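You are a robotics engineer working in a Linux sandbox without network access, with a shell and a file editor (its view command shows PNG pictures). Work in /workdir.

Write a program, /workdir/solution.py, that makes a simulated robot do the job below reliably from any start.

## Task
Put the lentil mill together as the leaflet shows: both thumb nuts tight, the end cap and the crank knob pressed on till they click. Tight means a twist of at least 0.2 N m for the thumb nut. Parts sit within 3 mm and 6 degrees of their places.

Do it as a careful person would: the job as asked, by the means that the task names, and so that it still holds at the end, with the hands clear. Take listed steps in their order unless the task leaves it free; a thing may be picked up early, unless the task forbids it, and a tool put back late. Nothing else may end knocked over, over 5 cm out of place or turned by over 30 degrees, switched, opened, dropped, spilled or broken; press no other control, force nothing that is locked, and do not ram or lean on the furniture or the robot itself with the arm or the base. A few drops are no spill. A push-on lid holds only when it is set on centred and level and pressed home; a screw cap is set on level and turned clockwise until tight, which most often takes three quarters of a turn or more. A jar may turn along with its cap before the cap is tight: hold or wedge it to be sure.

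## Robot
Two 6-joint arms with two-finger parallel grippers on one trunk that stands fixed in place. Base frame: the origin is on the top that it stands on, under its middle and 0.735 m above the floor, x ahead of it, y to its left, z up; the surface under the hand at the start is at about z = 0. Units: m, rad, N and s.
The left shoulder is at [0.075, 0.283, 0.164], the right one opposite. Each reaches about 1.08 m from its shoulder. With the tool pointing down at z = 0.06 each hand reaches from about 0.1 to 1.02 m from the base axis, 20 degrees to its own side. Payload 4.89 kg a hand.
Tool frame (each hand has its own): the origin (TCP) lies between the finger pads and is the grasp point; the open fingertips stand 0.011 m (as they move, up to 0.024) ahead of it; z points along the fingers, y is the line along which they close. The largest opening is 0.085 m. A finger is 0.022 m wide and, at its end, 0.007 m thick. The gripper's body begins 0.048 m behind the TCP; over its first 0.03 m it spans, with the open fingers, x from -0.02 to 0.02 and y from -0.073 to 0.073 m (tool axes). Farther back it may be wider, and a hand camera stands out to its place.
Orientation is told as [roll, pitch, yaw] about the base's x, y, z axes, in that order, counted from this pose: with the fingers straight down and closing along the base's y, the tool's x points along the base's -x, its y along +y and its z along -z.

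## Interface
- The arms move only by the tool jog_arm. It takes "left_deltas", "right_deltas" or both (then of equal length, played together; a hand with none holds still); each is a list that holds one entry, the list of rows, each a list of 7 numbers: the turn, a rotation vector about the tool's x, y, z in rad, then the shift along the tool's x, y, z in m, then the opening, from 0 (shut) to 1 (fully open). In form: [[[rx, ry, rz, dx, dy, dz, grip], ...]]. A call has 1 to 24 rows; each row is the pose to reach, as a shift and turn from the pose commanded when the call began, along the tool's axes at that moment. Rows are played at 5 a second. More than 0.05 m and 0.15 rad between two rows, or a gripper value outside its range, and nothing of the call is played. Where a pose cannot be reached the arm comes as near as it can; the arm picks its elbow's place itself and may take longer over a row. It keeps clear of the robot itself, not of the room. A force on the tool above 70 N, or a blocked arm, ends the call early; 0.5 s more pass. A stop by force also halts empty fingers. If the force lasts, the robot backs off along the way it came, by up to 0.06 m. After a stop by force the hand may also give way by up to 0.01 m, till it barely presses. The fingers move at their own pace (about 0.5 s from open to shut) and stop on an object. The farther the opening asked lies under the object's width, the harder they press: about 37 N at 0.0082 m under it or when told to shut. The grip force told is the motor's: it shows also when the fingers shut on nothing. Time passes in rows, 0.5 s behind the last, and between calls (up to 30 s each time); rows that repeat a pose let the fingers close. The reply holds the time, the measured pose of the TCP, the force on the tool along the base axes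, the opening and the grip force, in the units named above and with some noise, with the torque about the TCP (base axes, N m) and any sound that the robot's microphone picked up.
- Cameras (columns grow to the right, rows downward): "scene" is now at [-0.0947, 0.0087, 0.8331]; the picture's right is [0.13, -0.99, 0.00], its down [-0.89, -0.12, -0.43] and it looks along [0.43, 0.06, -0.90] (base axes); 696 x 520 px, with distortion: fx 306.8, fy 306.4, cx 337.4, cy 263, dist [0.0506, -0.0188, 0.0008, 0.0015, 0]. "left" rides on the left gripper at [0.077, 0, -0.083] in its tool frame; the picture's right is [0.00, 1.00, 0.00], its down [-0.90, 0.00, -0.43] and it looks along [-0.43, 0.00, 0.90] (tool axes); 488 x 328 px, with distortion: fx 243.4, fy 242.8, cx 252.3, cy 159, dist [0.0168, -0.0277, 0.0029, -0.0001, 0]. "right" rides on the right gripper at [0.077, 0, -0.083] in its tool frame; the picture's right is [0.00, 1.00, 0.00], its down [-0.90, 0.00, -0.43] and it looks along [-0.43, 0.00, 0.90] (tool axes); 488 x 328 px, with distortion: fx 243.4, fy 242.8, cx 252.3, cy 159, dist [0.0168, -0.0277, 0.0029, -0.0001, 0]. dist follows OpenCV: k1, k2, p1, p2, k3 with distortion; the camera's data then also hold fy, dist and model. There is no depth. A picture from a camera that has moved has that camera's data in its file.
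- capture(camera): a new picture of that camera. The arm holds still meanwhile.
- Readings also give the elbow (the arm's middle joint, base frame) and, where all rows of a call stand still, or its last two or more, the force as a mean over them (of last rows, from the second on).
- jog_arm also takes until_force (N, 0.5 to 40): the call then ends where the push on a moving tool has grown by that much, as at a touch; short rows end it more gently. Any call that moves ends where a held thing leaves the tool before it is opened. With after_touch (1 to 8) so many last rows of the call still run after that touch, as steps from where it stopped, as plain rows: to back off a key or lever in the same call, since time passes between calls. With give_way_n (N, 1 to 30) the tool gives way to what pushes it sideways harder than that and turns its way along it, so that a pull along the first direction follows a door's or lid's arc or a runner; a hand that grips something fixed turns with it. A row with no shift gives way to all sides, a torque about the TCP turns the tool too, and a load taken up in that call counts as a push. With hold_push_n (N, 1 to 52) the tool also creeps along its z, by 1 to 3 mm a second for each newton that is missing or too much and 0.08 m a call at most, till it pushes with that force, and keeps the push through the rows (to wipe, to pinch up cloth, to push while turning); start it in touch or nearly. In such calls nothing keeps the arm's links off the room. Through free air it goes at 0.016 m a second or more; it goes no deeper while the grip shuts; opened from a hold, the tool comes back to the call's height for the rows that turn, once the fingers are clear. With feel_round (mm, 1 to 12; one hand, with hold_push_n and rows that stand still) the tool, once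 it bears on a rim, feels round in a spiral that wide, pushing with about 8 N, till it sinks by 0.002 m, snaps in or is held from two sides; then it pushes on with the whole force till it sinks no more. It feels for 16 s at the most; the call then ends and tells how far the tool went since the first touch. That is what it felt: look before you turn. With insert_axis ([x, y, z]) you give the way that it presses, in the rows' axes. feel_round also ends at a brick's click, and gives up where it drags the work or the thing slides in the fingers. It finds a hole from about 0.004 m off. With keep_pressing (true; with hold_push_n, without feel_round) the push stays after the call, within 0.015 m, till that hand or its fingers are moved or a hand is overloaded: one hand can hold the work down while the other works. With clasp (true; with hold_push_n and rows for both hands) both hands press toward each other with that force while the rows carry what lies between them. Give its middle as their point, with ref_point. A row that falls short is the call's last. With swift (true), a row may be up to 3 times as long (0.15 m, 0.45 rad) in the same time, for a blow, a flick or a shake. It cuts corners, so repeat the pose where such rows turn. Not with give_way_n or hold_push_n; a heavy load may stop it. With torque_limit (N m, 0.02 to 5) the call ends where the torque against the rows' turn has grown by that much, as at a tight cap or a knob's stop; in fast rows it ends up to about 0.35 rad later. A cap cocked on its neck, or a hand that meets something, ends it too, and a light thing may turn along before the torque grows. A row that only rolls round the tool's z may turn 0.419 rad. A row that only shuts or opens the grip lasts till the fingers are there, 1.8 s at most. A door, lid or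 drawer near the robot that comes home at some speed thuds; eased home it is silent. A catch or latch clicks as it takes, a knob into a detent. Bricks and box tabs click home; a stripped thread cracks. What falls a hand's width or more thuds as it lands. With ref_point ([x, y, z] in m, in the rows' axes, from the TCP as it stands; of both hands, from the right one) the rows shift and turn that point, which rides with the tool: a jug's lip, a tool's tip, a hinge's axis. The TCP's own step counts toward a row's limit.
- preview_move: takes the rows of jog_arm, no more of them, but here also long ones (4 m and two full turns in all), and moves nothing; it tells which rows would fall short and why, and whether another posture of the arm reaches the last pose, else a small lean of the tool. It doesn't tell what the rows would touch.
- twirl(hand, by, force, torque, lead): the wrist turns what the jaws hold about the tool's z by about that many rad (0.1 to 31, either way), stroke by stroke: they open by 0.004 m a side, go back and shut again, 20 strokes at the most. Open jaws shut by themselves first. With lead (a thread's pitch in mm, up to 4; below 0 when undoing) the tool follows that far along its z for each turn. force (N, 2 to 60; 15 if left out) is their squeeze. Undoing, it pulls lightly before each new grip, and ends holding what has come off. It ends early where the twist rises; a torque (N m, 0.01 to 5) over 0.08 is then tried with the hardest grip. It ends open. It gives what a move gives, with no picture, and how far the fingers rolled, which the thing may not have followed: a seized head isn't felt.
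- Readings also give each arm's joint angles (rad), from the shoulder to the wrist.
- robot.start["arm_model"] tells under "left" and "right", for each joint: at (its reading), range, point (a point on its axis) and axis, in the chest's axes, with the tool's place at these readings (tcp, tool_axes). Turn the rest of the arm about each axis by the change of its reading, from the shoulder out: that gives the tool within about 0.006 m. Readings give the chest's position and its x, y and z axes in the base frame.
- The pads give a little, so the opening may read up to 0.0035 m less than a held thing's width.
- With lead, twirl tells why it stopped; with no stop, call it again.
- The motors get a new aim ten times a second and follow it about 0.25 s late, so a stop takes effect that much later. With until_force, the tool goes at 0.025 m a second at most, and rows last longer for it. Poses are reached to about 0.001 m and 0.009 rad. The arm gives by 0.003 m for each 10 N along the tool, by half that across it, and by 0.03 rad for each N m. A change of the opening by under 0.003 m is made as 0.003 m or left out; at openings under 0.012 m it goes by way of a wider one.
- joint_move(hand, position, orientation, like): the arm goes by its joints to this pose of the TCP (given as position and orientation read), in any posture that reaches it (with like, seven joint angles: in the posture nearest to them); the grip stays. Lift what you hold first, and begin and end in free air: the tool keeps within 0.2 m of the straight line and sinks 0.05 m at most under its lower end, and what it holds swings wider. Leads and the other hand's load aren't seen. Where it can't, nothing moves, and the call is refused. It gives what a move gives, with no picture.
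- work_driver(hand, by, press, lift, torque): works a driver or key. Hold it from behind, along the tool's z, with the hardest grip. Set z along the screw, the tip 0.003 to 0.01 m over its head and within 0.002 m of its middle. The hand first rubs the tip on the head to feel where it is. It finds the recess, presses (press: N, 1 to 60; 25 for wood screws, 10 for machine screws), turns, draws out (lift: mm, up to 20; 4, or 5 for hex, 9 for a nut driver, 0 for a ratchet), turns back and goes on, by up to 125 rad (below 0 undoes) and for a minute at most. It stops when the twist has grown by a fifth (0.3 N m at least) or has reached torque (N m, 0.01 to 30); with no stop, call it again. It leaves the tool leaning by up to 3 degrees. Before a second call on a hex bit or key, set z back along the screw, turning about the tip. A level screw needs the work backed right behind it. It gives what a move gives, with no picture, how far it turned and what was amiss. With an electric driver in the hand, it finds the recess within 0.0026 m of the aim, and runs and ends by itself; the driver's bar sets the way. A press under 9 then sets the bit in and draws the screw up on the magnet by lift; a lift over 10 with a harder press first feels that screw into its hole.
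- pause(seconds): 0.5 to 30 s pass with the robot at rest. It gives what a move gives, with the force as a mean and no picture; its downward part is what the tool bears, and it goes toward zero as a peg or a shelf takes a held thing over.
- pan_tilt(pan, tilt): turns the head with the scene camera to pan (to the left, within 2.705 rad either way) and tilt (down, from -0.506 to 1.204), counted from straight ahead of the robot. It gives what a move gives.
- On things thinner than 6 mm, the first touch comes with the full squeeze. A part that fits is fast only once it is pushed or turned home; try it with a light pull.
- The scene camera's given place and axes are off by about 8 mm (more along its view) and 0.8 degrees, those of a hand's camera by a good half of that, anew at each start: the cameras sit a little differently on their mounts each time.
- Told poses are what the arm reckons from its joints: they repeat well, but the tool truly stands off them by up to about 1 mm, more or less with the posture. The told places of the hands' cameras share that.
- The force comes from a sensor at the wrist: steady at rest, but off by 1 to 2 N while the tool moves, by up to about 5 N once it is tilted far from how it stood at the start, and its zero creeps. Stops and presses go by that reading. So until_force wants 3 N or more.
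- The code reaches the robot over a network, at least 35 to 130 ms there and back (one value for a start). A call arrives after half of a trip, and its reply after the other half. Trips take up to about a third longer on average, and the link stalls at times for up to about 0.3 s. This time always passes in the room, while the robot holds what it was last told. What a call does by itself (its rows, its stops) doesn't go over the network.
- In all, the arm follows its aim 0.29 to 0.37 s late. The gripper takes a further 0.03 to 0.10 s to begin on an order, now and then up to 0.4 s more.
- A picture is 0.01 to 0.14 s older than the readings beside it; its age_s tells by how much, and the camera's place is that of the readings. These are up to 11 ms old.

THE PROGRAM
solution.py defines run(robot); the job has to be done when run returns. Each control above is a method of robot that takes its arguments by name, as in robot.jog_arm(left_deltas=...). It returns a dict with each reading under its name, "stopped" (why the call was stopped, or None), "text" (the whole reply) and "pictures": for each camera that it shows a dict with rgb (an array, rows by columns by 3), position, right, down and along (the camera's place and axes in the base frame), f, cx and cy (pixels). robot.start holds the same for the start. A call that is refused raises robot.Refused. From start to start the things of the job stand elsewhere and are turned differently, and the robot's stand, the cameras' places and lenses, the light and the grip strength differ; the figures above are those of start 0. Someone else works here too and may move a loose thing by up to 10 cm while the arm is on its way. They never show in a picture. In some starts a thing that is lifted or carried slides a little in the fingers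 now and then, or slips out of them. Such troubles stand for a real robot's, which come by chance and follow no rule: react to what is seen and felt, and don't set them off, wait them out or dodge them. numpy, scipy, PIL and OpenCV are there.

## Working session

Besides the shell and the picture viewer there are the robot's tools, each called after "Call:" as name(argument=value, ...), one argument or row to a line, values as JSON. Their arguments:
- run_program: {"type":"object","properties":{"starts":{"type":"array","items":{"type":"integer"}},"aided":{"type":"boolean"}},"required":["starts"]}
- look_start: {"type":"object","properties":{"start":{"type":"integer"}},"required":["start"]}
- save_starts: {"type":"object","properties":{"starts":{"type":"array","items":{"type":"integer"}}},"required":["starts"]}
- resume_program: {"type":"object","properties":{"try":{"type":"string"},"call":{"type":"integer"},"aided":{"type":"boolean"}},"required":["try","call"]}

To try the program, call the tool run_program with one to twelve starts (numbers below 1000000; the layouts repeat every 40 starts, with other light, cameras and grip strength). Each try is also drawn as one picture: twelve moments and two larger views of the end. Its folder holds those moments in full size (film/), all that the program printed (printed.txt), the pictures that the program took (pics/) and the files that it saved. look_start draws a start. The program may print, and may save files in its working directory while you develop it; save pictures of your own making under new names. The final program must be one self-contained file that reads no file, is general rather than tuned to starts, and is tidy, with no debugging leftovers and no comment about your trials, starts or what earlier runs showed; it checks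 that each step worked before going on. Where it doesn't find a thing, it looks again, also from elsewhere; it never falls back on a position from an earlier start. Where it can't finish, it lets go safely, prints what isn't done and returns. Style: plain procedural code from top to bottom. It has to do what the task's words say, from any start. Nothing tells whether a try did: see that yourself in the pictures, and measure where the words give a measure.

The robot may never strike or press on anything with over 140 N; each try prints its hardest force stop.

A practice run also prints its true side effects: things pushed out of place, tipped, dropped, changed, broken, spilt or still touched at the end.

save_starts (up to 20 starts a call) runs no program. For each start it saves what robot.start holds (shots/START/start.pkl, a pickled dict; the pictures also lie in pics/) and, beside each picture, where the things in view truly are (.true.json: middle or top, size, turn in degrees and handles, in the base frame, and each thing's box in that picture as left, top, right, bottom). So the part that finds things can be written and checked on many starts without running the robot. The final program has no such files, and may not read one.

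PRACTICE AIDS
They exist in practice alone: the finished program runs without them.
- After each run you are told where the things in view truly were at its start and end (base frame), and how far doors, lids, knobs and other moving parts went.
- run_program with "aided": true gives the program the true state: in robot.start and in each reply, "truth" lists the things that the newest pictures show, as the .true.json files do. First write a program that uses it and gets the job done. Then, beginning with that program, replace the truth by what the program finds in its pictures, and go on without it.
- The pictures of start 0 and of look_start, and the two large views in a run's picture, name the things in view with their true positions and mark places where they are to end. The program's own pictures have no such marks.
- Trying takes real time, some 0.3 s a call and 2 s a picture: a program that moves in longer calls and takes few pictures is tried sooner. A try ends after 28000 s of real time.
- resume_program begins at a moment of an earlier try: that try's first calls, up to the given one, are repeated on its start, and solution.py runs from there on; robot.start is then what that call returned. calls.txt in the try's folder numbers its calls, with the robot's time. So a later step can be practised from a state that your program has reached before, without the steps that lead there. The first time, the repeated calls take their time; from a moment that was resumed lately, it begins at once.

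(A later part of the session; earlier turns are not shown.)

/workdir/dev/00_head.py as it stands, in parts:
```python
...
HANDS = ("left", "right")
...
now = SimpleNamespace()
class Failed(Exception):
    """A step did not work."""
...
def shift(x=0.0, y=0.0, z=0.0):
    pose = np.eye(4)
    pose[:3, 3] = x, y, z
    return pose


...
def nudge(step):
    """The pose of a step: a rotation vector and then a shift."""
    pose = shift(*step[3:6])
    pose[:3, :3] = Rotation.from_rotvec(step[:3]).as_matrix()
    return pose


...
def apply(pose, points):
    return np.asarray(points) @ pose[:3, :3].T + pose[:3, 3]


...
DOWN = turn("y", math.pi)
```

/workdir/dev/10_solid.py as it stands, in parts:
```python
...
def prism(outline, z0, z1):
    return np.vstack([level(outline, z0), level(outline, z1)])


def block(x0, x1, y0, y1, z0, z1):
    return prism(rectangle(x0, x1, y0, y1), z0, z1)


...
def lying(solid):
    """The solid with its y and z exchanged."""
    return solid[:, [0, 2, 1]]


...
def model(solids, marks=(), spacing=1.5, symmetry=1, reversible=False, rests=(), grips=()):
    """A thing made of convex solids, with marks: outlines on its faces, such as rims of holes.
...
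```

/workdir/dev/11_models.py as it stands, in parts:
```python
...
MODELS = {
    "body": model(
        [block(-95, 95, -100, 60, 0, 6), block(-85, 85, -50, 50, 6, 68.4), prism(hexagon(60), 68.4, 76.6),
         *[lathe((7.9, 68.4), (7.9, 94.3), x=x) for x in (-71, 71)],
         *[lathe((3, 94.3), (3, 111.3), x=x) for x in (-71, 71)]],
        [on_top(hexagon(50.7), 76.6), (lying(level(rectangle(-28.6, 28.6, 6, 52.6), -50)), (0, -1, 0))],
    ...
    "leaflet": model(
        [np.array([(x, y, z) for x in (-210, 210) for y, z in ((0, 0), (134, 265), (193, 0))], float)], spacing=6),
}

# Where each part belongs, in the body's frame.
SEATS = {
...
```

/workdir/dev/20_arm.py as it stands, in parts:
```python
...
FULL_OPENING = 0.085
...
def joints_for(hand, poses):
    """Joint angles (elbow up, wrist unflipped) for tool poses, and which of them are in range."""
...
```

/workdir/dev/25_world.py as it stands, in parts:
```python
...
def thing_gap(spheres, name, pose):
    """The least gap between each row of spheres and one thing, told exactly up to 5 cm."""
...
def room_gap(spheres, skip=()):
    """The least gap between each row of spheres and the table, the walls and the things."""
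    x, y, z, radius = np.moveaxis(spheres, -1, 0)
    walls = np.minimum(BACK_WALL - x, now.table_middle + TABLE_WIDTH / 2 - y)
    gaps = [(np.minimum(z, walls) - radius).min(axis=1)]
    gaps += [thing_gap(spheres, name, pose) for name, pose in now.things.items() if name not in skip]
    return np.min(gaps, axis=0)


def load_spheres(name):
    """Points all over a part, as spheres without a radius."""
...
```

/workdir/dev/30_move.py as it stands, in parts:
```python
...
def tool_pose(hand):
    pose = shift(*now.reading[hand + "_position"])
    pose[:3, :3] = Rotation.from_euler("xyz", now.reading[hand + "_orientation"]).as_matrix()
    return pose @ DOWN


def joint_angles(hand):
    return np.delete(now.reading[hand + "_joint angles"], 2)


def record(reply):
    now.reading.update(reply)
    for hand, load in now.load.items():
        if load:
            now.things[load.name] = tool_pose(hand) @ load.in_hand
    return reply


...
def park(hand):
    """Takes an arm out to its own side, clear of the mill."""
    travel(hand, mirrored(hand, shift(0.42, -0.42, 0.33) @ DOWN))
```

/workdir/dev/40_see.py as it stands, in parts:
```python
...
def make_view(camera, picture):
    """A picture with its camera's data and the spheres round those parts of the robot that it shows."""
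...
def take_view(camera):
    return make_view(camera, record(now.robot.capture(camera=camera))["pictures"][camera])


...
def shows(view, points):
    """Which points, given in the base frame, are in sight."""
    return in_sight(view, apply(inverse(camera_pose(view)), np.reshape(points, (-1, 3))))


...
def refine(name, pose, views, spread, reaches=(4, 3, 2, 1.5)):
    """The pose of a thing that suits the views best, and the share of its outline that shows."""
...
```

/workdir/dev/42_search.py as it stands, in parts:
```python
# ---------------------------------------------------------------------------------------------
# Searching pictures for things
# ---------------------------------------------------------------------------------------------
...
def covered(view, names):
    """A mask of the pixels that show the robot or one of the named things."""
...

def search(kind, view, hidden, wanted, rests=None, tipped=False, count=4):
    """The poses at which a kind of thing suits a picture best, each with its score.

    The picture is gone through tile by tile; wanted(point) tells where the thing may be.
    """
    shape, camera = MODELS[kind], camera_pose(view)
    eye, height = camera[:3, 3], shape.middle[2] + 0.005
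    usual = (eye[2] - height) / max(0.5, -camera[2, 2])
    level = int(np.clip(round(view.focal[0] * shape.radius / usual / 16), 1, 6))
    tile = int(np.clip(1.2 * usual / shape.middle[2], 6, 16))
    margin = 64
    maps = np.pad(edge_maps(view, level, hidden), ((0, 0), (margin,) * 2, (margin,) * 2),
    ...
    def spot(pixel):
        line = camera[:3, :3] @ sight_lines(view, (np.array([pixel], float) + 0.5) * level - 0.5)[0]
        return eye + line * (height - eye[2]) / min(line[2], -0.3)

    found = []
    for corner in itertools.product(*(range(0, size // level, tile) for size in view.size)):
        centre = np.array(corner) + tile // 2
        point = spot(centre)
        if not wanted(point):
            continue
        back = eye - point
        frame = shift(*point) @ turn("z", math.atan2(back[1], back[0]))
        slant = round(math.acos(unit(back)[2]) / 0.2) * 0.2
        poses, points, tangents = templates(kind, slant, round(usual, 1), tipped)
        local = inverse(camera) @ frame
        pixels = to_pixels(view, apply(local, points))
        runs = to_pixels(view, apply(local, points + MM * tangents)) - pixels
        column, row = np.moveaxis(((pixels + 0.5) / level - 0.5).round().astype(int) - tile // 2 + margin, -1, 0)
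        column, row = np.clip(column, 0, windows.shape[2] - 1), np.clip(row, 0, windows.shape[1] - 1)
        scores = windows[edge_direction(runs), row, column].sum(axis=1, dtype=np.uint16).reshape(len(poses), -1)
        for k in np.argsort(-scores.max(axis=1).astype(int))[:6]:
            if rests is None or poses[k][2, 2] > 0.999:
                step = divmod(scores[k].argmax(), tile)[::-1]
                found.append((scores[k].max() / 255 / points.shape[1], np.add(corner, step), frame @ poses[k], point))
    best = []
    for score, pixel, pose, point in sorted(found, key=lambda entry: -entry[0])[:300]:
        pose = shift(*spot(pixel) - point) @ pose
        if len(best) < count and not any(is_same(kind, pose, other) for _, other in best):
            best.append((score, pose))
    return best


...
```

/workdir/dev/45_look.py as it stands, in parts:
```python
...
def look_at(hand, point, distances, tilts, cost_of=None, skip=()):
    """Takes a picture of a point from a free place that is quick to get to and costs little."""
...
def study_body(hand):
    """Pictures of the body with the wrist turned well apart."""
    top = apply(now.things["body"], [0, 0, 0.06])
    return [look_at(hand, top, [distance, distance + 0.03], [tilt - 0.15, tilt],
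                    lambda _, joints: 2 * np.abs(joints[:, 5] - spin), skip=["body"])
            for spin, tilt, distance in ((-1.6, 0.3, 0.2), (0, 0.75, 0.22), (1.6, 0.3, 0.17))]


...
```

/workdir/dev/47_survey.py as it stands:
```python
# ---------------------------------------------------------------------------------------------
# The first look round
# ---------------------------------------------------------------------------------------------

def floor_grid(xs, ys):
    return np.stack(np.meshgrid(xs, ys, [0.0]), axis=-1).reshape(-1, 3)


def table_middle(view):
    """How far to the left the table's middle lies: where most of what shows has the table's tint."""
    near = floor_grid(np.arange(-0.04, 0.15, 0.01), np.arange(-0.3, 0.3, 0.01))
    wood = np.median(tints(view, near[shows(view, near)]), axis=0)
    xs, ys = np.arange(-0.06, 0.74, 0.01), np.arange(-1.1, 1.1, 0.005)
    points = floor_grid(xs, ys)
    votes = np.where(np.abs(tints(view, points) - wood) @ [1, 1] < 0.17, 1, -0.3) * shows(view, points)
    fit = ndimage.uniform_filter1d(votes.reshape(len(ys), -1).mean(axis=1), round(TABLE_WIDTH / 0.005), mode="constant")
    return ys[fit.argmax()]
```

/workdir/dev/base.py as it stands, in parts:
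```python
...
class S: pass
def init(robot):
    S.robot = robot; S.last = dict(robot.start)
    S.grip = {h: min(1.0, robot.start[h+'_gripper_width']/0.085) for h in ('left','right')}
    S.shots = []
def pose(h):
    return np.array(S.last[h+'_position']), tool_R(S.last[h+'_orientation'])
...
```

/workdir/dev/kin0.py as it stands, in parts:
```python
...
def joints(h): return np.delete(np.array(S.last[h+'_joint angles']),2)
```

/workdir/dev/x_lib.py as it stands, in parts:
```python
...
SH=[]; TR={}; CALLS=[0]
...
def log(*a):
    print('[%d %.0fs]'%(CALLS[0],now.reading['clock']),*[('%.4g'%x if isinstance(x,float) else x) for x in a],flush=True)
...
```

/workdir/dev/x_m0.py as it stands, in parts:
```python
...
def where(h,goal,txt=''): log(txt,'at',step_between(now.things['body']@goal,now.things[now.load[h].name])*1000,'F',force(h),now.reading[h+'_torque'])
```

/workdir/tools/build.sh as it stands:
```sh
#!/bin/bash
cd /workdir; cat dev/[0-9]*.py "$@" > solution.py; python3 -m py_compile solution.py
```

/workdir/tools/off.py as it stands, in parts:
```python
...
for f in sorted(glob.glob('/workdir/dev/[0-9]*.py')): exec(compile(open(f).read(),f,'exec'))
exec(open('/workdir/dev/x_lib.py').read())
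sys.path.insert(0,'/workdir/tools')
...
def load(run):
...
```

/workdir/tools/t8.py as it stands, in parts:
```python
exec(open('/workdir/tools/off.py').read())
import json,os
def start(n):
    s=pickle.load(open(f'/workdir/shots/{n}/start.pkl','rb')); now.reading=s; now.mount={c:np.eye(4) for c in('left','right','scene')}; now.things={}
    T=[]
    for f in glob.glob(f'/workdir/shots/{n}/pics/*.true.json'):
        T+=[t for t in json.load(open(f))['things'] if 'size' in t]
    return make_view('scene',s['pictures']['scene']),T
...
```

```bash
cd /workdir && python3 - <<'EOF'
s=open('dev/47_survey.py').read()
s=s.replace("def table_middle(view):","def table_middle(view, about):").replace("    return ys[fit.argmax()]","    return ys[np.where(np.abs(ys - about) < 0.12, fit, -1).argmax()]")
s+='''def find_standing(kind, views, wanted, spread=0.01):
    """The upright pose of a large thing that suits the views best, and the share of its outline that shows."""
    shape = MODELS[kind]
    others = [name for name in now.things if name != kind]
    seeds = [seed for view in views for seed in search(kind, view, covered(view, others), wanted, count=6)]
    fits = [(None, 0.0)]
    for _, pose in sorted(seeds, key=lambda seed: -seed[0])[:12]:
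        pose = shift(z=-apply(pose, shape.corners)[:, 2].min()) @ pose
        fits.append(refine(kind, pose, views, [1e-4, 1e-4, 0.1, spread, spread, 0.1 * spread], (10, 8, 6, 4, 3, 2)))
    return max(fits, key=lambda fit: fit[1])


def find_body(views):
    pose, share = find_standing("body", views, lambda pose: 0.1 < pose[0, 3] < 0.55 and abs(pose[1, 3]) < 0.5)
    log("body", share)
    if share > 0.35:
        now.things["body"] = pose
    return share > 0.35


def scan(places):
    """Pictures straight down onto places of the table, each by the nearest hand that can take it."""
    views = []
    for hand in now.eyes:
        ours = [place for place in places if len(now.eyes) == 1 or (place[1] > now.table_middle) == (hand == "left")]
        now.opening[hand] = 0.0
        for x, y in ours:
            try:
                views.append(look_at(hand, (x, y, 0), [0.32, 0.35], [0, 0.2], lambda line, joints: abs(joints[:, 5]) - 30 * line[:, 2]))
            except Failed as trouble:
                log(trouble)
        yield hand, views


def survey():
    """Finds the room, the body and how the cameras sit; returns the pictures of the table."""
    scene = make_view("scene", now.reading["pictures"]["scene"])
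    for pan in (0.0, 0.4, -0.4, None):
        if find_body([scene]):
            break
        if pan is None:
            raise Failed("the body of the mill is not to be seen")
        record(now.robot.pan_tilt(pan=pan, tilt=1.1))
        scene = take_view("scene")
    now.table_middle = table_middle(scene, now.things["body"][1, 3])
    for hand in sorted(HANDS, key=lambda hand: -abs(tool_pose(hand)[1, 3])):
        park(hand)
    record(now.robot.pan_tilt(pan=math.atan2(now.table_middle, 0.5), tilt=1.1))
    views = [take_view("scene")]
    for hand, side in (("right", -1), ("left", 1)):
        now.opening[hand] = 0.0
        now.tag='survey'
        for x, y in ((0.44, 0.38), (0.25, 0.38), (0.25, 0.13), (0.44, 0.13)):
            try:
                views.append(look_at(hand, (x, now.table_middle + side * y, 0), [0.32, 0.35], [0],
                                     lambda _, joints: abs(joints[:, 5]), skip=list(now.things)))
            except Failed as trouble:
                log(trouble)
        now.opening[hand] = FULL_OPENING
        now.tag='body'
        views += study_body(hand)
        park(hand)
    return views


'''
s=s[:s.index("def scan(")]+s[s.index("def survey("):]
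open('dev/47_survey.py','w').write(s)
s=open('dev/42_search.py').read()
s=s.replace("wanted, rests=None, tipped=False, count=4","wanted, tipped=False, count=4").replace("wanted(point) tells where the thing may be.","wanted(pose) tells where its middle may be.")
s=s.replace('''        if not wanted(point):
            continue
''','''        if not wanted(shift(*point)):
            continue
''')
s=s.replace('''            if rests is None or poses[k][2, 2] > 0.999:
                step = divmod(scores[k].argmax(), tile)[::-1]
                found.append((scores[k].max() / 255 / points.shape[1], np.add(corner, step), frame @ poses[k], point))
''','''            step = divmod(scores[k].argmax(), tile)[::-1]
            found.append((scores[k].max() / 255 / points.shape[1], np.add(corner, step), frame @ poses[k], point))
''')
open('dev/42_search.py','w').write(s)
s=open('dev/11_models.py').read()
s=s.replace('''spacing=6),
}''','''spacing=6),
    "clutter": model([block(130, 700, -900, 900, 0, 135),
                      lying(prism([(490, 0), (625, 270), (740, 270), (740, 0)], -900, 900))], spacing=100),
}''')
open('dev/11_models.py','w').write(s)
s=open('dev/25_world.py').read()
s=s.replace("    return np.min(gaps, axis=0)\n\n\ndef load_spheres","    if not now.surveyed:\n        gaps.append(thing_gap(spheres, \"clutter\", np.eye(4)))\n    return np.min(gaps, axis=0)\n\n\ndef load_spheres")
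open('dev/25_world.py','w').write(s)
s=open('dev/45_look.py').read()
s=s.replace("[distance, distance + 0.03], [tilt - 0.15, tilt],","[distance, distance + 0.025, distance + 0.05], [tilt - 0.15, tilt],").replace("((-1.6, 0.3, 0.2), (0, 0.75, 0.22), (1.6, 0.3, 0.17))","((-1.6, 0.3, 0.22), (0, 0.75, 0.25), (1.6, 0.3, 0.22))")
open('dev/45_look.py','w').write(s)
s=open('dev/x_lib.py').read()
s+='''
def init(robot):
    now.robot=Spy(robot); now.reading=dict(robot.start); now.opening={h:FULL_OPENING for h in HANDS}; now.load={h:None for h in HANDS}
    now.mount={c:np.eye(4) for c in('left','right','scene')}; now.seated=[]; now.things={}; now.aim={h:tool_pose(h) for h in HANDS}; now.surveyed=False; now.views={}
'''
open('dev/x_lib.py','w').write(s)
EOF
sed -i '/log("err"/d' dev/30_move.py
cat > dev/x_s.py <<'EOF'
def run(robot):
    init(robot); survey(); log('done',len(SH),now.table_middle)
EOF
cat > tools/fake.py <<'EOF'
# kinematic stand-in for the robot: checks planning offline (no pictures but the start ones)
exec(open('/workdir/tools/off.py').read())
class Fake:
    class Refused(Exception): pass
    def __init__(s,n):
        s.start=pickle.load(open(f'/workdir/shots/{n}/start.pkl','rb')); s.r=dict(s.start); now.reading=s.r; s.pose={h:tool_pose(h) for h in HANDS}; s.t=0
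    def reply(s):
        r={'stopped':None,'text':'','clock':s.t}
        for h in HANDS:
            P=s.pose[h]; r[h+'_position']=P[:3,3]; r[h+'_orientation']=Rotation.from_matrix((P@DOWN)[:3,:3]).as_euler('xyz')
            r[h+'_joint angles']=np.insert(joints_for(h,P[None])[0][0],2,0)
        return r
    def jog_arm(s,**k):
        for h in HANDS:
            if h+'_deltas' in k: rows=k[h+'_deltas'][0]; s.pose[h]=s.pose[h]@nudge(np.array(rows[-1][:6])); s.t+=0.2*len(rows)+0.6
        return s.reply()
    def pan_tilt(s,**k): return s.reply()
    def capture(s,camera): return {'pictures':s.start['pictures']}
class Spy:
    def __new__(c,r): return r
EOF
cat > tools/t11.py <<'EOF'
exec(open('/workdir/tools/fake.py').read())
for n in sorted(map(int,os.listdir('/workdir/shots')))[int(sys.argv[1])::2]:
    L=[]; log=lambda *a:L.append(a) if a[0]!='body' or a[1]<0.5 else 0; t0=time.time()
    init(Fake(n))
    try: V=survey(); print(n,len(V),'%.0f/%.0fs'%(now.robot.t,time.time()-t0),*L,end=' | ')
    except Failed as e: print(n,'FAIL',e,L,end=' | ')
EOF
export OMP_NUM_THREADS=1 OPENBLAS_NUM_THREADS=1; python3 tools/t11.py 0 > /tmp/a.txt 2>&1 & python3 tools/t11.py 1; wait; cat /tmp/a.txt
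```

```text
1 15 58/7s | 3 15 58/9s | 5 15 59/5s | 7 15 58/7s | 9 15 59/7s | 11 15 60/6s | 13 15 59/6s | 15 15 57/5s | 17 15 58/4s | 19 15 58/4s | 21 15 61/4s | 23 15 59/3s | 25 15 61/4s | 27 15 61/6s | 29 15 57/5s | 31 15 57/7s | 33 15 58/6s | 35 15 61/7s | 37 15 58/4s | 39 15 68/4s | 42 15 61/5s | 44 15 58/6s | 46 15 60/6s | 48 15 59/4s | 50 15 58/4s ('body', 0.48947190913509275) | 52 15 58/5s | 54 15 60/6s | 56 15 61/7s | 74 15 61/7s | 154 15 61/8s | 0 15 58/7s | 2 15 58/8s | 4 15 57/5s | 6 15 58/7s | 8 15 69/8s | 10 15 60/5s | 12 15 58/5s | 14 15 60/4s | 16 15 59/4s | 18 15 62/4s | 20 15 57/6s | 22 15 61/5s | 24 15 59/4s | 26 15 60/6s | 28 15 60/7s | 30 15 58/6s | 32 15 58/6s | 34 15 62/7s | 36 15 57/6s | 38 15 61/6s | 41 15 58/5s | 43 15 58/4s | 45 15 59/4s | 47 15 61/4s | 49 15 60/4s | 51 15 59/5s | 53 15 58/6s | 55 15 57/7s | 57 15 59/8s | 114 15 59/7s | 
```

```bash
cd /workdir && tools/build.sh dev/x_lib.py dev/x_s.py && cat > tools/truth.py <<'EOF'
import json,glob,os,pickle,numpy as np
def layout(n):
    T={}
    for m in map(int,os.listdir('/workdir/shots')):
        if m%40==n%40:
            for f in glob.glob(f'/workdir/shots/{m}/pics/*.true.json'):
                for t in json.load(open(f))['things']:
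                    if 'size' in t: T[(t['name'],round(t['centre'][0],2),round(t['centre'][1],2))]=t
    return list(T.values())
if __name__=='__main__':
    for n in range(40):
        T=layout(n); print(n,len(T),' '.join('%s%d'%(t['name'].split()[-1],t['tilt']) for t in T if t['tilt']>3 and not('knob' in t['name'] and abs(t['tilt']-90)<13)),end=' | ')
EOF
python3 tools/truth.py
```

```text
0 14 drawer12 cone19 | 1 15 hopper5 cap134 | 2 15 drawer8 hopper11 nut180 | 3 12 sleeve39 | 4 14 ring16 | 5 13 drawer8 hopper5 | 6 13  | 7 14 ring15 cap87 nut180 | 8 14 cap87 | 9 15 hopper6 | 10 14  | 11 11  | 12 14  | 13 15 cone19 | 14 15 ring19 sleeve90 | 15 14 drawer7 hopper13 | 16 14  | 17 13 drawer8 ring17 hopper17 | 18 15 cap90 | 19 14 ring14 | 20 15  | 21 13 ring21 hopper6 | 22 13 drawer7 hopper4 | 23 15 cone20 | 24 15 nut180 | 25 15 ring13 nut180 | 26 14 hopper5 | 27 14 ring15 hopper12 cap87 | 28 12 drawer12 | 29 14 cone26 ring18 | 30 12 hopper14 | 31 14 ring10 | 32 13 cap90 | 33 15  | 34 15 cone20 | 35 15 hopper13 | 36 14 drawer12 | 37 15  | 38 14 drawer12 | 39 13  | 
```

Call:
run_program(
  starts=[0,1,2,3,7,8,10,14,17,29,30,39],
  aided=true,
)

```text
start 0: the program ran to its end; ended at 73 s after 34 calls; force stops 0; side effects: none; picture: runs/024_start0/film.png
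truly, at the start (base frame, m): mill body middle [0.321, 0.01, 0.056], turned -90.0 degrees; flour drawer middle [0.415, 0.192, 0.028], turned -80.0 degrees; mill spindle middle [0.346, 0.261, 0.071], turned -88.0 degrees; grinding cone middle [0.303, 0.491, 0.016], turned 52.0 degrees; grinding ring middle [0.407, 0.305, 0.023], turned -16.0 degrees; mill hopper middle [0.44, -0.324, 0.032], turned -76.0 degrees; spacer sleeve middle [0.441, -0.061, 0.006], turned -148.0 degrees; mill crank middle [0.349, -0.289, 0.021], turned -91.0 degrees; thumb nut middle [0.239, -0.325, 0.023], turned -171.0 degrees; thumb nut middle [0.258, -0.115, 0.013], turned -99.0 degrees; spindle end cap middle [0.442, -0.012, 0.01], turned 171.0 degrees; wooden crank knob middle [0.183, -0.299, 0.016], turned 139.0 degrees; lentil mill leaflet middle [0.618, 0.035, 0.133], turned -91.0 degrees; mill parts board middle [0.343, 0.341, 0.013], turned -88.0 degrees
truly, at the end (base frame, m): mill body middle [0.321, 0.01, 0.056], turned -90.0 degrees; flour drawer middle [0.415, 0.192, 0.028], turned -80.0 degrees; mill spindle middle [0.346, 0.261, 0.071], turned -88.0 degrees; grinding cone middle [0.303, 0.491, 0.016], turned 52.0 degrees; grinding ring middle [0.407, 0.305, 0.023], turned -16.0 degrees; mill hopper middle [0.44, -0.324, 0.032], turned -76.0 degrees; spacer sleeve middle [0.441, -0.061, 0.006], turned -148.0 degrees; mill crank middle [0.349, -0.289, 0.021], turned -91.0 degrees; thumb nut middle [0.258, -0.115, 0.013], turned -99.0 degrees; spindle end cap middle [0.442, -0.012, 0.01], turned 171.0 degrees; mill parts board middle [0.343, 0.341, 0.013], turned -88.0 degrees; mill parts board middle [0.344, -0.292, 0.005], turned -91.0 degrees; napkin middle [0.281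, -0.544, 0.022], its own corners [[0.389, -0.546, 0.006], [0.291, -0.508, 0.001], [0.171, -0.518, 0.001], [0.26, -0.602, 0.001]], 16% lying open
[0 0s] body 0.5241
   <3 pan_tilt> 
[34 73s] done 15 0.05

start 1: the program ran to its end; ended at 72 s after 34 calls; force stops 0; side effects: none; picture: runs/024_start1/film.png
truly, at the start (base frame, m): mill body middle [0.306, -0.01, 0.056], turned -88.0 degrees; flour drawer middle [0.362, 0.433, 0.031], turned 125.0 degrees; mill spindle middle [0.318, 0.232, 0.071], turned -87.0 degrees; grinding cone middle [0.309, 0.14, 0.012], turned 162.0 degrees; grinding ring middle [0.401, 0.217, 0.023], turned 2.0 degrees; mill hopper middle [0.51, -0.337, 0.029], turned -14.0 degrees; spacer sleeve middle [0.477, 0.038, 0.006], turned -62.0 degrees; mill crank middle [0.335, -0.333, 0.021], turned -87.0 degrees; thumb nut middle [0.427, -0.078, 0.013], turned 25.0 degrees; thumb nut middle [0.316, -0.141, 0.013], turned 131.0 degrees; wooden crank knob middle [0.15, -0.197, 0.012], turned 126.0 degrees; lentil mill leaflet middle [0.62, 0.026, 0.133], turned -87.0 degrees; mill parts board middle [0.314, 0.312, 0.013], turned -87.0 degrees; mill parts board middle [0.33, -0.336, 0.005], turned -87.0 degrees
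truly, at the end (base frame, m): mill body middle [0.306, -0.01, 0.056], turned -88.0 degrees; flour drawer middle [0.362, 0.433, 0.031], turned 125.0 degrees; mill spindle middle [0.318, 0.232, 0.071], turned -87.0 degrees; grinding cone middle [0.309, 0.14, 0.012], turned 162.0 degrees; grinding ring middle [0.401, 0.217, 0.023], turned 2.0 degrees; mill hopper middle [0.51, -0.337, 0.029], turned -14.0 degrees; spacer sleeve middle [0.477, 0.038, 0.006], turned -62.0 degrees; mill crank middle [0.335, -0.333, 0.021], turned -87.0 degrees; thumb nut middle [0.427, -0.078, 0.013], turned 25.0 degrees; thumb nut middle [0.316, -0.141, 0.013], turned 131.0 degrees; spindle end cap middle [0.301, -0.499, 0.01], turned -168.0 degrees; wooden crank knob middle [0.15, -0.197, 0.012], turned 126.0 degrees; mill parts board middle [0.33, -0.336, 0.005], turned -87.0 degrees; mill parts board middle [0.314, 0.312, 0.013], turned -87.0 degrees; napkin middle [0.281, -0.594, 0.022], its own corners [[0.389, -0.596, 0.006], [0.291, -0.558, 0.001], [0.171, -0.568, 0.001], [0.26, -0.652, 0.001]], 16% lying open
[0 0s] body 0.5745
   <3 pan_tilt> 
[34 72s] done 15 0.01

start 2: the program ran to its end; ended at 75 s after 34 calls; force stops 0; side effects: none; picture: runs/024_start2/film.png
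truly, at the start (base frame, m): mill body middle [0.267, 0.118, 0.056], turned -101.0 degrees; flour drawer middle [0.503, 0.434, 0.029], turned -100.0 degrees; mill spindle middle [0.338, 0.335, 0.071], turned -91.0 degrees; grinding cone middle [0.466, 0.219, 0.012], turned 50.0 degrees; grinding ring middle [0.351, 0.53, 0.023], turned 101.0 degrees; mill hopper middle [0.255, -0.338, 0.028], turned -29.0 degrees; spacer sleeve middle [0.582, -0.248, 0.006], turned -49.0 degrees; mill crank middle [0.311, -0.186, 0.021], turned -103.0 degrees; thumb nut middle [0.427, 0.033, 0.013], turned -7.0 degrees; thumb nut middle [0.516, -0.176, 0.013], turned 66.0 degrees; spindle end cap middle [0.317, -0.266, 0.02], turned 79.0 degrees; wooden crank knob middle [0.182, -0.132, 0.023], turned -117.0 degrees; lentil mill leaflet middle [0.611, 0.064, 0.133], turned -88.0 degrees; mill parts board middle [0.306, -0.187, 0.005], turned -103.0 degrees; mill parts board middle [0.339, 0.415, 0.013], turned -91.0 degrees
truly, at the end (base frame, m): mill body middle [0.267, 0.118, 0.056], turned -101.0 degrees; flour drawer middle [0.503, 0.434, 0.029], turned -100.0 degrees; mill spindle middle [0.338, 0.335, 0.071], turned -91.0 degrees; grinding cone middle [0.466, 0.219, 0.012], turned 50.0 degrees; grinding ring middle [0.351, 0.53, 0.023], turned 101.0 degrees; mill hopper middle [0.255, -0.338, 0.028], turned -29.0 degrees; spacer sleeve middle [0.582, -0.248, 0.006], turned -49.0 degrees; mill crank middle [0.311, -0.186, 0.021], turned -103.0 degrees; thumb nut middle [0.427, 0.033, 0.013], turned -7.0 degrees; thumb nut middle [0.516, -0.176, 0.013], turned 66.0 degrees; spindle end cap middle [0.317, -0.266, 0.02], turned 79.0 degrees; wooden crank knob middle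 [0.182, -0.132, 0.023], turned -117.0 degrees; mill parts board middle [0.339, 0.415, 0.013], turned -91.0 degrees; napkin middle [0.281, -0.494, 0.022], its own corners [[0.389, -0.496, 0.006], [0.291, -0.458, 0.001], [0.171, -0.468, 0.001], [0.26, -0.552, 0.001]], 16% lying open; mill parts board middle [0.306, -0.187, 0.005], turned -103.0 degrees
[0 0s] body 0.6844
   <3 pan_tilt> 
[34 75s] done 15 0.085

start 3: the program ran to its end; ended at 71 s after 34 calls; force stops 0; side effects: none; picture: runs/024_start3/film.png
truly, at the start (base frame, m): mill body middle [0.29, -0.003, 0.056], turned -69.0 degrees; flour drawer middle [0.432, 0.359, 0.031], turned 79.0 degrees; mill spindle middle [0.314, 0.211, 0.071], turned -93.0 degrees; grinding cone middle [0.182, 0.198, 0.022], turned 59.0 degrees; grinding ring middle [0.193, 0.351, 0.023], turned 15.0 degrees; mill hopper middle [0.458, -0.41, 0.032], turned 82.0 degrees; spacer sleeve middle [0.222, -0.213, 0.01], turned -68.0 degrees; mill crank middle [0.316, -0.354, 0.021], turned -89.0 degrees; thumb nut middle [0.214, -0.265, 0.023], turned 143.0 degrees; lentil mill leaflet middle [0.614, -0.03, 0.133], turned -89.0 degrees; napkin middle [0.282, -0.594, 0.022], its own corners [[0.389, -0.596, 0.006], [0.291, -0.558, 0.001], [0.171, -0.568, 0.001], [0.261, -0.652, 0.001]], 16% lying open
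truly, at the end (base frame, m): mill body middle [0.29, -0.003, 0.056], turned -69.0 degrees; flour drawer middle [0.432, 0.359, 0.031], turned 79.0 degrees; mill spindle middle [0.314, 0.211, 0.071], turned -93.0 degrees; grinding cone middle [0.182, 0.198, 0.022], turned 59.0 degrees; mill hopper middle [0.458, -0.41, 0.032], turned 82.0 degrees; spacer sleeve middle [0.222, -0.213, 0.01], turned -68.0 degrees; mill crank middle [0.316, -0.354, 0.021], turned -89.0 degrees; thumb nut middle [0.214, -0.265, 0.023], turned 143.0 degrees; thumb nut middle [0.267, -0.391, 0.023], turned -135.0 degrees; spindle end cap middle [0.272, -0.503, 0.01], turned -10.0 degrees; mill parts board middle [0.311, -0.357, 0.005], turned -89.0 degrees; mill parts board middle [0.319, 0.291, 0.013], turned -93.0 degrees; napkin middle [0.282, -0.594, 0.022], its own corners [[0.389, -0.596, 0.006], [0.291, -0.558, 0.001], [0.171, -0.568, 0.001], [0.261, -0.652, 0.001]], 16% lying open
[0 0s] body 0.619
   <3 pan_tilt> 
[34 71s] done 15 -0.035

start 7: the program ran to its end; ended at 69 s after 34 calls; force stops 0; side effects: none; picture: runs/024_start7/film.png
truly, at the start (base frame, m): mill body middle [0.31, -0.01, 0.056], turned -90.0 degrees; flour drawer middle [0.4, 0.171, 0.031], turned -9.0 degrees; mill spindle middle [0.34, 0.22, 0.071], turned -90.0 degrees; grinding cone middle [0.255, 0.166, 0.022], turned 80.0 degrees; grinding ring middle [0.176, 0.257, 0.02], turned -76.0 degrees; mill hopper middle [0.408, -0.415, 0.032], turned -114.0 degrees; mill crank middle [0.327, -0.348, 0.021], turned -102.0 degrees; spindle end cap middle [0.183, -0.212, 0.008], turned -133.0 degrees; wooden crank knob middle [0.344, -0.139, 0.013], turned -124.0 degrees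; lentil mill leaflet middle [0.626, -0.019, 0.133], turned -90.0 degrees; napkin middle [0.282, -0.594, 0.022], its own corners [[0.389, -0.596, 0.006], [0.291, -0.558, 0.001], [0.171, -0.568, 0.001], [0.261, -0.652, 0.001]], 16% lying open; mill parts board middle [0.321, -0.35, 0.005], turned -102.0 degrees
truly, at the end (base frame, m): mill body middle [0.31, -0.01, 0.056], turned -90.0 degrees; flour drawer middle [0.4, 0.171, 0.031], turned -9.0 degrees; mill spindle middle [0.34, 0.22, 0.071], turned -90.0 degrees; grinding cone middle [0.255, 0.166, 0.022], turned 80.0 degrees; grinding ring middle [0.176, 0.257, 0.02], turned -76.0 degrees; mill hopper middle [0.408, -0.415, 0.032], turned -114.0 degrees; mill crank middle [0.327, -0.348, 0.021], turned -102.0 degrees; thumb nut middle [0.236, -0.396, 0.023], turned -50.0 degrees; spindle end cap middle [0.183, -0.212, 0.008], turned -133.0 degrees; wooden crank knob middle [0.344, -0.139, 0.013], turned -124.0 degrees; mill parts board middle [0.321, -0.35, 0.005], turned -102.0 degrees; mill parts board middle [0.34, 0.3, 0.013], turned -90.0 degrees; napkin middle [0.282, -0.594, 0.022], its own corners [[0.389, -0.596, 0.006], [0.291, -0.558, 0.001], [0.171, -0.568, 0.001], [0.261, -0.652, 0.001]], 16% lying open
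[0 0s] body 0.6191
   <3 pan_tilt> 
[34 69s] done 15 -0.025

start 8: the program crashed; ended at 19 s after 2 calls; force stops 0; side effects: none; picture: runs/024_start8/film.png
truly, at the start (base frame, m): mill body middle [0.318, -0.17, 0.056], turned -88.0 degrees; flour drawer middle [0.39, 0.208, 0.031], turned 174.0 degrees; mill spindle middle [0.329, 0.089, 0.071], turned -94.0 degrees; grinding cone middle [0.254, 0.277, 0.022], turned -9.0 degrees; grinding ring middle [0.384, 0.0, 0.013], turned -70.0 degrees; mill hopper middle [0.455, -0.504, 0.032], turned 73.0 degrees; spacer sleeve middle [0.293, -0.683, 0.006], turned -89.0 degrees; mill crank middle [0.345, -0.467, 0.021], turned -90.0 degrees; thumb nut middle [0.387, -0.31, 0.013], turned -179.0 degrees; spindle end cap middle [0.332, -0.638, 0.008], turned 174.0 degrees; wooden crank knob middle [0.302, -0.309, 0.013], turned -176.0 degrees; lentil mill leaflet middle [0.617, -0.135, 0.133], turned -92.0 degrees; napkin middle [0.282, -0.744, 0.022], its own corners [[0.389, -0.746, 0.006], [0.292, -0.708, 0.001], [0.171, -0.718, 0.001], [0.261, -0.802, 0.001]], 16% lying open; mill parts board middle [0.334, 0.169, 0.013], turned -94.0 degrees
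truly, at the end (base frame, m): mill body middle [0.318, -0.17, 0.056], turned -88.0 degrees; flour drawer middle [0.39, 0.208, 0.031], turned 174.0 degrees; mill spindle middle [0.329, 0.089, 0.071], turned -94.0 degrees; grinding cone middle [0.254, 0.277, 0.022], turned -9.0 degrees; grinding ring middle [0.384, 0.0, 0.013], turned -70.0 degrees; mill hopper middle [0.455, -0.504, 0.032], turned 73.0 degrees; spacer sleeve middle [0.293, -0.683, 0.006], turned -89.0 degrees; mill crank middle [0.345, -0.467, 0.021], turned -90.0 degrees; thumb nut middle [0.387, -0.31, 0.013], turned -179.0 degrees; spindle end cap middle [0.332, -0.638, 0.008], turned 174.0 degrees; wooden crank knob middle [0.302, -0.309, 0.013], turned -176.0 degrees; mill parts board middle [0.34, -0.47, 0.005], turned -90.0 degrees; mill parts board middle [0.334, 0.169, 0.013], turned -94.0 degrees; lentil mill leaflet middle [0.617, -0.135, 0.133], turned -92.0 degrees
[0 0s] body 0.5367
   <2 jog_arm> the left forearm leant on something, up to 55 N hardest press of base, trunk or arm so far: 55 N stops so far: 1 stopped in row 15 (left hand): the arm was blocked (forearm on something outside); the commanded pose is now the measured one
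Traceback (most recent call last):
  File "solution.py", line 1348, in run
    init(robot); survey(); log('done',len(SH),now.table_middle)
                 ~~~~~~^^
  File "solution.py", line 1107, in survey
    park(hand)
    ~~~~^^^^^^
  File "solution.py", line 612, in park
    travel(hand, mirrored(hand, shift(0.42, -0.42, 0.33) @ DOWN))
    ~~~~~~^^^^^^^^^^^^^^^^^^^^^^^^^^^^^^^^^^^^^^^^^^^^^^^^^^^^^^^
  File "solution.py", line 607, in travel
    follow(hand, *way)
    ~~~~~~^^^^^^^^^^^^
  File "solution.py", line 535, in follow
    raise Failed(f"the {hand} arm was {reply['stopped']}")
<run_path>.Failed: the left arm was stopped in row 15 (left hand): the arm was blocked (forearm on something outside); the commanded pose is now the measured one

start 10: the program ran to its end; ended at 72 s after 35 calls; force stops 0; side effects: none; picture: runs/024_start10/film.png
truly, at the start (base frame, m): mill body middle [0.282, -0.091, 0.056], turned -81.0 degrees; flour drawer middle [0.318, 0.336, 0.031], turned 121.0 degrees; mill spindle middle [0.32, 0.119, 0.071], turned -77.0 degrees; grinding cone middle [0.437, 0.206, 0.022], turned 54.0 degrees; grinding ring middle [0.184, 0.135, 0.023], turned -104.0 degrees; mill hopper middle [0.391, -0.52, 0.032], turned 95.0 degrees; spacer sleeve middle [0.441, -0.018, 0.006], turned -29.0 degrees; mill crank middle [0.328, -0.425, 0.021], turned -88.0 degrees; thumb nut middle [0.306, -0.258, 0.013], turned -110.0 degrees; spindle end cap middle [0.385, -0.245, 0.01], turned 63.0 degrees; wooden crank knob middle [0.204, -0.486, 0.024], turned -57.0 degrees; lentil mill leaflet middle [0.616, -0.085, 0.133], turned -95.0 degrees; mill parts board middle [0.323, -0.428, 0.005], turned -88.0 degrees; mill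 parts board middle [0.302, 0.197, 0.013], turned -77.0 degrees
truly, at the end (base frame, m): mill body middle [0.282, -0.091, 0.056], turned -81.0 degrees; flour drawer middle [0.318, 0.336, 0.031], turned 121.0 degrees; mill spindle middle [0.32, 0.119, 0.071], turned -77.0 degrees; grinding cone middle [0.437, 0.206, 0.022], turned 54.0 degrees; grinding ring middle [0.184, 0.135, 0.023], turned -104.0 degrees; mill hopper middle [0.391, -0.52, 0.032], turned 95.0 degrees; spacer sleeve middle [0.441, -0.018, 0.006], turned -29.0 degrees; mill crank middle [0.328, -0.425, 0.021], turned -88.0 degrees; thumb nut middle [0.306, -0.258, 0.013], turned -110.0 degrees; spindle end cap middle [0.385, -0.245, 0.01], turned 63.0 degrees; mill parts board middle [0.323, -0.428, 0.005], turned -88.0 degrees; mill parts board middle [0.302, 0.197, 0.013], turned -77.0 degrees; napkin middle [0.281, -0.694, 0.022], its own corners [[0.389, -0.696, 0.006], [0.291, -0.658, 0.001], [0.171, -0.668, 0.001], [0.26, -0.752, 0.001]], 16% lying open
[0 0s] body 0.6134
   <3 pan_tilt> 
[35 72s] done 15 -0.12

start 14: the program ran to its end; ended at 76 s after 34 calls; force stops 0; side effects: none; picture: runs/024_start14/film.png
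truly, at the start (base frame, m): mill body middle [0.33, 0.189, 0.056], turned -99.0 degrees; flour drawer middle [0.444, 0.55, 0.031], turned -24.0 degrees; mill spindle middle [0.301, 0.456, 0.071], turned -101.0 degrees; grinding ring middle [0.392, 0.374, 0.021], turned -21.0 degrees; mill hopper middle [0.379, -0.049, 0.032], turned 85.0 degrees; spacer sleeve middle [0.138, -0.064, 0.009], turned 86.0 degrees; mill crank middle [0.308, -0.131, 0.021], turned -92.0 degrees; thumb nut middle [0.175, 0.094, 0.013], turned 35.0 degrees; thumb nut middle [0.21, 0.022, 0.013], turned 73.0 degrees; spindle end cap middle [0.312, 0.047, 0.01], turned 10.0 degrees; wooden crank knob middle [0.19, -0.236, 0.024], turned 142.0 degrees; lentil mill leaflet middle [0.609, 0.172, 0.133], turned -87.0 degrees; mill parts board middle [0.303, -0.133, 0.005], turned -92.0 degrees; mill parts board middle [0.315, 0.534, 0.013], turned -101.0 degrees
truly, at the end (base frame, m): mill body middle [0.33, 0.189, 0.056], turned -99.0 degrees; flour drawer middle [0.444, 0.55, 0.031], turned -24.0 degrees; mill spindle middle [0.301, 0.456, 0.071], turned -101.0 degrees; grinding ring middle [0.392, 0.374, 0.021], turned -21.0 degrees; mill hopper middle [0.379, -0.049, 0.032], turned 85.0 degrees; spacer sleeve middle [0.138, -0.064, 0.009], turned 86.0 degrees; mill crank middle [0.308, -0.131, 0.021], turned -92.0 degrees; thumb nut middle [0.175, 0.094, 0.013], turned 35.0 degrees; thumb nut middle [0.21, 0.022, 0.013], turned 73.0 degrees; spindle end cap middle [0.312, 0.047, 0.01], turned 10.0 degrees; wooden crank knob middle [0.19, -0.236, 0.024], turned 142.0 degrees; napkin middle [0.281, -0.394, 0.022], its own corners [[0.389, -0.396, 0.006], [0.291, -0.358, 0.001],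 [0.171, -0.368, 0.001], [0.26, -0.452, 0.001]], 16% lying open; mill parts board middle [0.315, 0.534, 0.013], turned -101.0 degrees; lentil mill leaflet middle [0.609, 0.172, 0.133], turned -87.0 degrees; mill parts board middle [0.303, -0.133, 0.005], turned -92.0 degrees
[0 0s] body 0.6426
   <3 pan_tilt> 
[34 76s] done 15 0.19

start 17: the program ran to its end; ended at 72 s after 34 calls; force stops 0; side effects: none; picture: runs/024_start17/film.png
truly, at the start (base frame, m): mill body middle [0.289, -0.056, 0.056], turned -87.0 degrees; flour drawer middle [0.285, 0.383, 0.028], turned 135.0 degrees; mill spindle middle [0.331, 0.145, 0.071], turned -85.0 degrees; grinding cone middle [0.432, 0.043, 0.012], turned 177.0 degrees; grinding ring middle [0.486, 0.252, 0.019], turned 67.0 degrees; mill hopper middle [0.479, -0.403, 0.031], turned 108.0 degrees; spacer sleeve middle [0.353, -0.216, 0.006], turned 166.0 degrees; mill crank middle [0.326, -0.391, 0.021], turned -85.0 degrees; thumb nut middle [0.209, -0.19, 0.013], turned 119.0 degrees; mill parts board middle [0.321, -0.394, 0.005], turned -85.0 degrees; lentil mill leaflet middle [0.627, -0.086, 0.133], turned -90.0 degrees; mill parts board middle [0.324, 0.225, 0.013], turned -85.0 degrees; napkin middle [0.282, -0.644, 0.022], its own corners [[0.389, -0.646, 0.006], [0.291, -0.608, 0.001], [0.171, -0.618, 0.001], [0.261, -0.702, 0.001]], 16% lying open
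truly, at the end (base frame, m): mill body middle [0.289, -0.056, 0.056], turned -87.0 degrees; flour drawer middle [0.285, 0.383, 0.028], turned 135.0 degrees; mill spindle middle [0.331, 0.145, 0.071], turned -85.0 degrees; grinding cone middle [0.432, 0.043, 0.012], turned 177.0 degrees; grinding ring middle [0.486, 0.252, 0.019], turned 67.0 degrees; mill hopper middle [0.479, -0.403, 0.031], turned 108.0 degrees; spacer sleeve middle [0.353, -0.216, 0.006], turned 166.0 degrees; mill crank middle [0.326, -0.391, 0.021], turned -85.0 degrees; thumb nut middle [0.209, -0.19, 0.013], turned 119.0 degrees; spindle end cap middle [0.295, -0.551, 0.008], turned 173.0 degrees; mill parts board middle [0.321, -0.394, 0.005], turned -85.0 degrees; mill parts board middle [0.324, 0.225, 0.013], turned -85.0 degrees; napkin middle [0.282, -0.644, 0.022], its own corners [[0.389, -0.646, 0.006], [0.291, -0.608, 0.001], [0.171, -0.618, 0.001], [0.261, -0.702, 0.001]], 16% lying open
[0 0s] body 0.6881
   <3 pan_tilt> 
[34 72s] done 15 -0.06

start 29: the program ran to its end; ended at 77 s after 34 calls; force stops 0; side effects: none; picture: runs/024_start29/film.png
truly, at the start (base frame, m): mill body middle [0.317, -0.027, 0.056], turned -92.0 degrees; flour drawer middle [0.223, 0.372, 0.031], turned 68.0 degrees; mill spindle middle [0.326, 0.189, 0.071], turned -83.0 degrees; grinding cone middle [0.162, 0.208, 0.018], turned 3.0 degrees; grinding ring middle [0.343, 0.418, 0.02], turned 89.0 degrees; mill hopper middle [0.434, -0.338, 0.032], turned -41.0 degrees; spacer sleeve middle [0.413, -0.521, 0.006], turned 40.0 degrees; mill crank middle [0.319, -0.3, 0.021], turned -91.0 degrees; thumb nut middle [0.447, -0.206, 0.023], turned -140.0 degrees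; thumb nut middle [0.462, -0.066, 0.013], turned 125.0 degrees; spindle end cap middle [0.263, -0.364, 0.02], turned 75.0 degrees; wooden crank knob middle [0.192, -0.25, 0.024], turned -46.0 degrees; lentil mill leaflet middle [0.62, 0.003, 0.133], turned -90.0 degrees; mill parts board middle [0.314, -0.302, 0.005], turned -91.0 degrees; napkin middle [0.282, -0.594, 0.022], its own corners [[0.389, -0.596, 0.006], [0.291, -0.558, 0.001], [0.171, -0.568, 0.001], [0.261, -0.652, 0.001]], 16% lying open
truly, at the end (base frame, m): mill body middle [0.317, -0.027, 0.056], turned -92.0 degrees; flour drawer middle [0.223, 0.372, 0.031], turned 68.0 degrees; mill spindle middle [0.326, 0.189, 0.071], turned -83.0 degrees; grinding cone middle [0.162, 0.208, 0.018], turned 3.0 degrees; grinding ring middle [0.343, 0.418, 0.02], turned 89.0 degrees; mill hopper middle [0.434, -0.338, 0.032], turned -41.0 degrees; spacer sleeve middle [0.413, -0.521, 0.006], turned 40.0 degrees; mill crank middle [0.319, -0.3, 0.021], turned -91.0 degrees; thumb nut middle [0.447, -0.206, 0.023], turned -140.0 degrees; thumb nut middle [0.462, -0.066, 0.013], turned 125.0 degrees; spindle end cap middle [0.263, -0.364, 0.02], turned 75.0 degrees; wooden crank knob middle [0.192, -0.25, 0.024], turned -46.0 degrees; mill parts board middle [0.314, -0.302, 0.005], turned -91.0 degrees; mill parts board middle [0.317, 0.269, 0.013], turned -83.0 degrees; napkin middle [0.282, -0.594, 0.022], its own corners [[0.389, -0.596, 0.006], [0.291, -0.558, 0.001], [0.171, -0.568, 0.001], [0.261, -0.652, 0.001]], 16% lying open
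[0 0s] body 0.5927
   <3 pan_tilt> 
[34 76s] done 15 -0.005

start 30: the program ran to its end; ended at 72 s after 34 calls; force stops 0; side effects: none; picture: runs/024_start30/film.png
truly, at the start (base frame, m): mill body middle [0.325, 0.052, 0.056], turned -93.0 degrees; flour drawer middle [0.386, 0.348, 0.031], turned 93.0 degrees; mill spindle middle [0.34, 0.261, 0.071], turned -90.0 degrees; grinding cone middle [0.181, 0.125, 0.012], turned -70.0 degrees; grinding ring middle [0.269, 0.456, 0.023], turned -73.0 degrees; mill hopper middle [0.176, -0.15, 0.029], turned 11.0 degrees; spacer sleeve middle [0.244, -0.303, 0.016], turned -176.0 degrees; mill crank middle [0.315, -0.293, 0.021], turned -89.0 degrees; thumb nut middle [0.204, 0.016, 0.013], turned -88.0 degrees; thumb nut middle [0.305, -0.402, 0.023], turned -149.0 degrees; wooden crank knob middle [0.375, -0.214, 0.023], turned -55.0 degrees; lentil mill leaflet middle [0.625, 0.032, 0.133], turned -92.0 degrees; napkin middle [0.282, -0.544, 0.022], its own corners [[0.389, -0.546, 0.006], [0.291, -0.508, 0.001], [0.171, -0.518, 0.001], [0.261, -0.602, 0.001]], 16% lying open
truly, at the end (base frame, m): mill body middle [0.325, 0.052, 0.056], turned -93.0 degrees; flour drawer middle [0.386, 0.348, 0.031], turned 93.0 degrees; mill spindle middle [0.34, 0.261, 0.071], turned -90.0 degrees; grinding cone middle [0.181, 0.125, 0.012], turned -70.0 degrees; grinding ring middle [0.269, 0.456, 0.023], turned -73.0 degrees; mill hopper middle [0.176, -0.15, 0.029], turned 11.0 degrees; spacer sleeve middle [0.244, -0.303, 0.016], turned -176.0 degrees; mill crank middle [0.315, -0.293, 0.021], turned -89.0 degrees; thumb nut middle [0.204, 0.016, 0.013], turned -88.0 degrees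; thumb nut middle [0.305, -0.402, 0.023], turned -149.0 degrees; wooden crank knob middle [0.375, -0.214, 0.023], turned -55.0 degrees; mill parts board middle [0.34, 0.341, 0.013], turned -90.0 degrees; napkin middle [0.282, -0.544, 0.022], its own corners [[0.389, -0.546, 0.006], [0.291, -0.508, 0.001], [0.171, -0.518, 0.001], [0.261, -0.602, 0.001]], 16% lying open; mill parts board middle [0.31, -0.296, 0.005], turned -89.0 degrees
[0 0s] body 0.611
   <3 pan_tilt> 
[34 72s] done 15 0.025

start 39: the program crashed; ended at 13 s after 2 calls; force stops 0; side effects: none; picture: runs/024_start39/film.png
truly, at the start (base frame, m): mill body middle [0.288, -0.18, 0.056], turned -55.0 degrees; flour drawer middle [0.267, 0.211, 0.031], turned -69.0 degrees; mill spindle middle [0.341, 0.088, 0.071], turned -83.0 degrees; grinding cone middle [0.385, 0.229, 0.022], turned 126.0 degrees; grinding ring middle [0.228, 0.082, 0.023], turned 168.0 degrees; mill hopper middle [0.438, -0.513, 0.032], turned -94.0 degrees; mill crank middle [0.332, -0.477, 0.021], turned -96.0 degrees; thumb nut middle [0.365, -0.354, 0.023], turned 71.0 degrees; thumb nut middle [0.17, -0.362, 0.013], turned 58.0 degrees; spindle end cap middle [0.368, -0.569, 0.02], turned 115.0 degrees; wooden crank knob middle [0.249, -0.524, 0.023], turned 77.0 degrees; lentil mill leaflet middle [0.624, -0.165, 0.133], turned -92.0 degrees; napkin middle [0.282, -0.744, 0.022], its own corners [[0.389, -0.746, 0.006], [0.292, -0.708, 0.001], [0.171, -0.718, 0.001], [0.261, -0.802, 0.001]], 16% lying open; mill parts board middle [0.331, 0.168, 0.013], turned -83.0 degrees
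truly, at the end (base frame, m): mill body middle [0.288, -0.18, 0.056], turned -55.0 degrees; flour drawer middle [0.267, 0.211, 0.031], turned -69.0 degrees; mill spindle middle [0.341, 0.088, 0.071], turned -83.0 degrees; grinding cone middle [0.385, 0.229, 0.022], turned 126.0 degrees; grinding ring middle [0.228, 0.082, 0.023], turned 168.0 degrees; mill hopper middle [0.438, -0.513, 0.032], turned -94.0 degrees; spacer sleeve middle [0.264, -0.428, 0.016], turned -8.0 degrees; mill crank middle [0.332, -0.477, 0.021], turned -96.0 degrees; thumb nut middle [0.365, -0.354, 0.023], turned 71.0 degrees; spindle end cap middle [0.368, -0.569, 0.02], turned 115.0 degrees; mill parts board middle [0.327, -0.479, 0.005], turned -96.0 degrees; mill parts board middle [0.331, 0.168, 0.013], turned -83.0 degrees; lentil mill leaflet middle [0.624, -0.165, 0.133], turned -92.0 degrees
[0 0s] body 0.6119
   <2 jog_arm> the left forearm leant on something, up to 131 N hardest press of base, trunk or arm so far: 127 N stops so far: 1 stopped in row 16 (left hand): the arm was blocked (forearm on something outside); the commanded pose is now the measured one
Traceback (most recent call last):
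  File "solution.py", line 1348, in run
    init(robot); survey(); log('done',len(SH),now.table_middle)
                 ~~~~~~^^
  File "solution.py", line 1107, in survey
    park(hand)
    ~~~~^^^^^^
  File "solution.py", line 612, in park
    travel(hand, mirrored(hand, shift(0.42, -0.42, 0.33) @ DOWN))
    ~~~~~~^^^^^^^^^^^^^^^^^^^^^^^^^^^^^^^^^^^^^^^^^^^^^^^^^^^^^^^
  File "solution.py", line 607, in travel
    follow(hand, *way)
    ~~~~~~^^^^^^^^^^^^
  File "solution.py", line 535, in follow
    raise Failed(f"the {hand} arm was {reply['stopped']}")
<run_path>.Failed: the left arm was stopped in row 16 (left hand): the arm was blocked (forearm on something outside); the commanded pose is now the measured one
```

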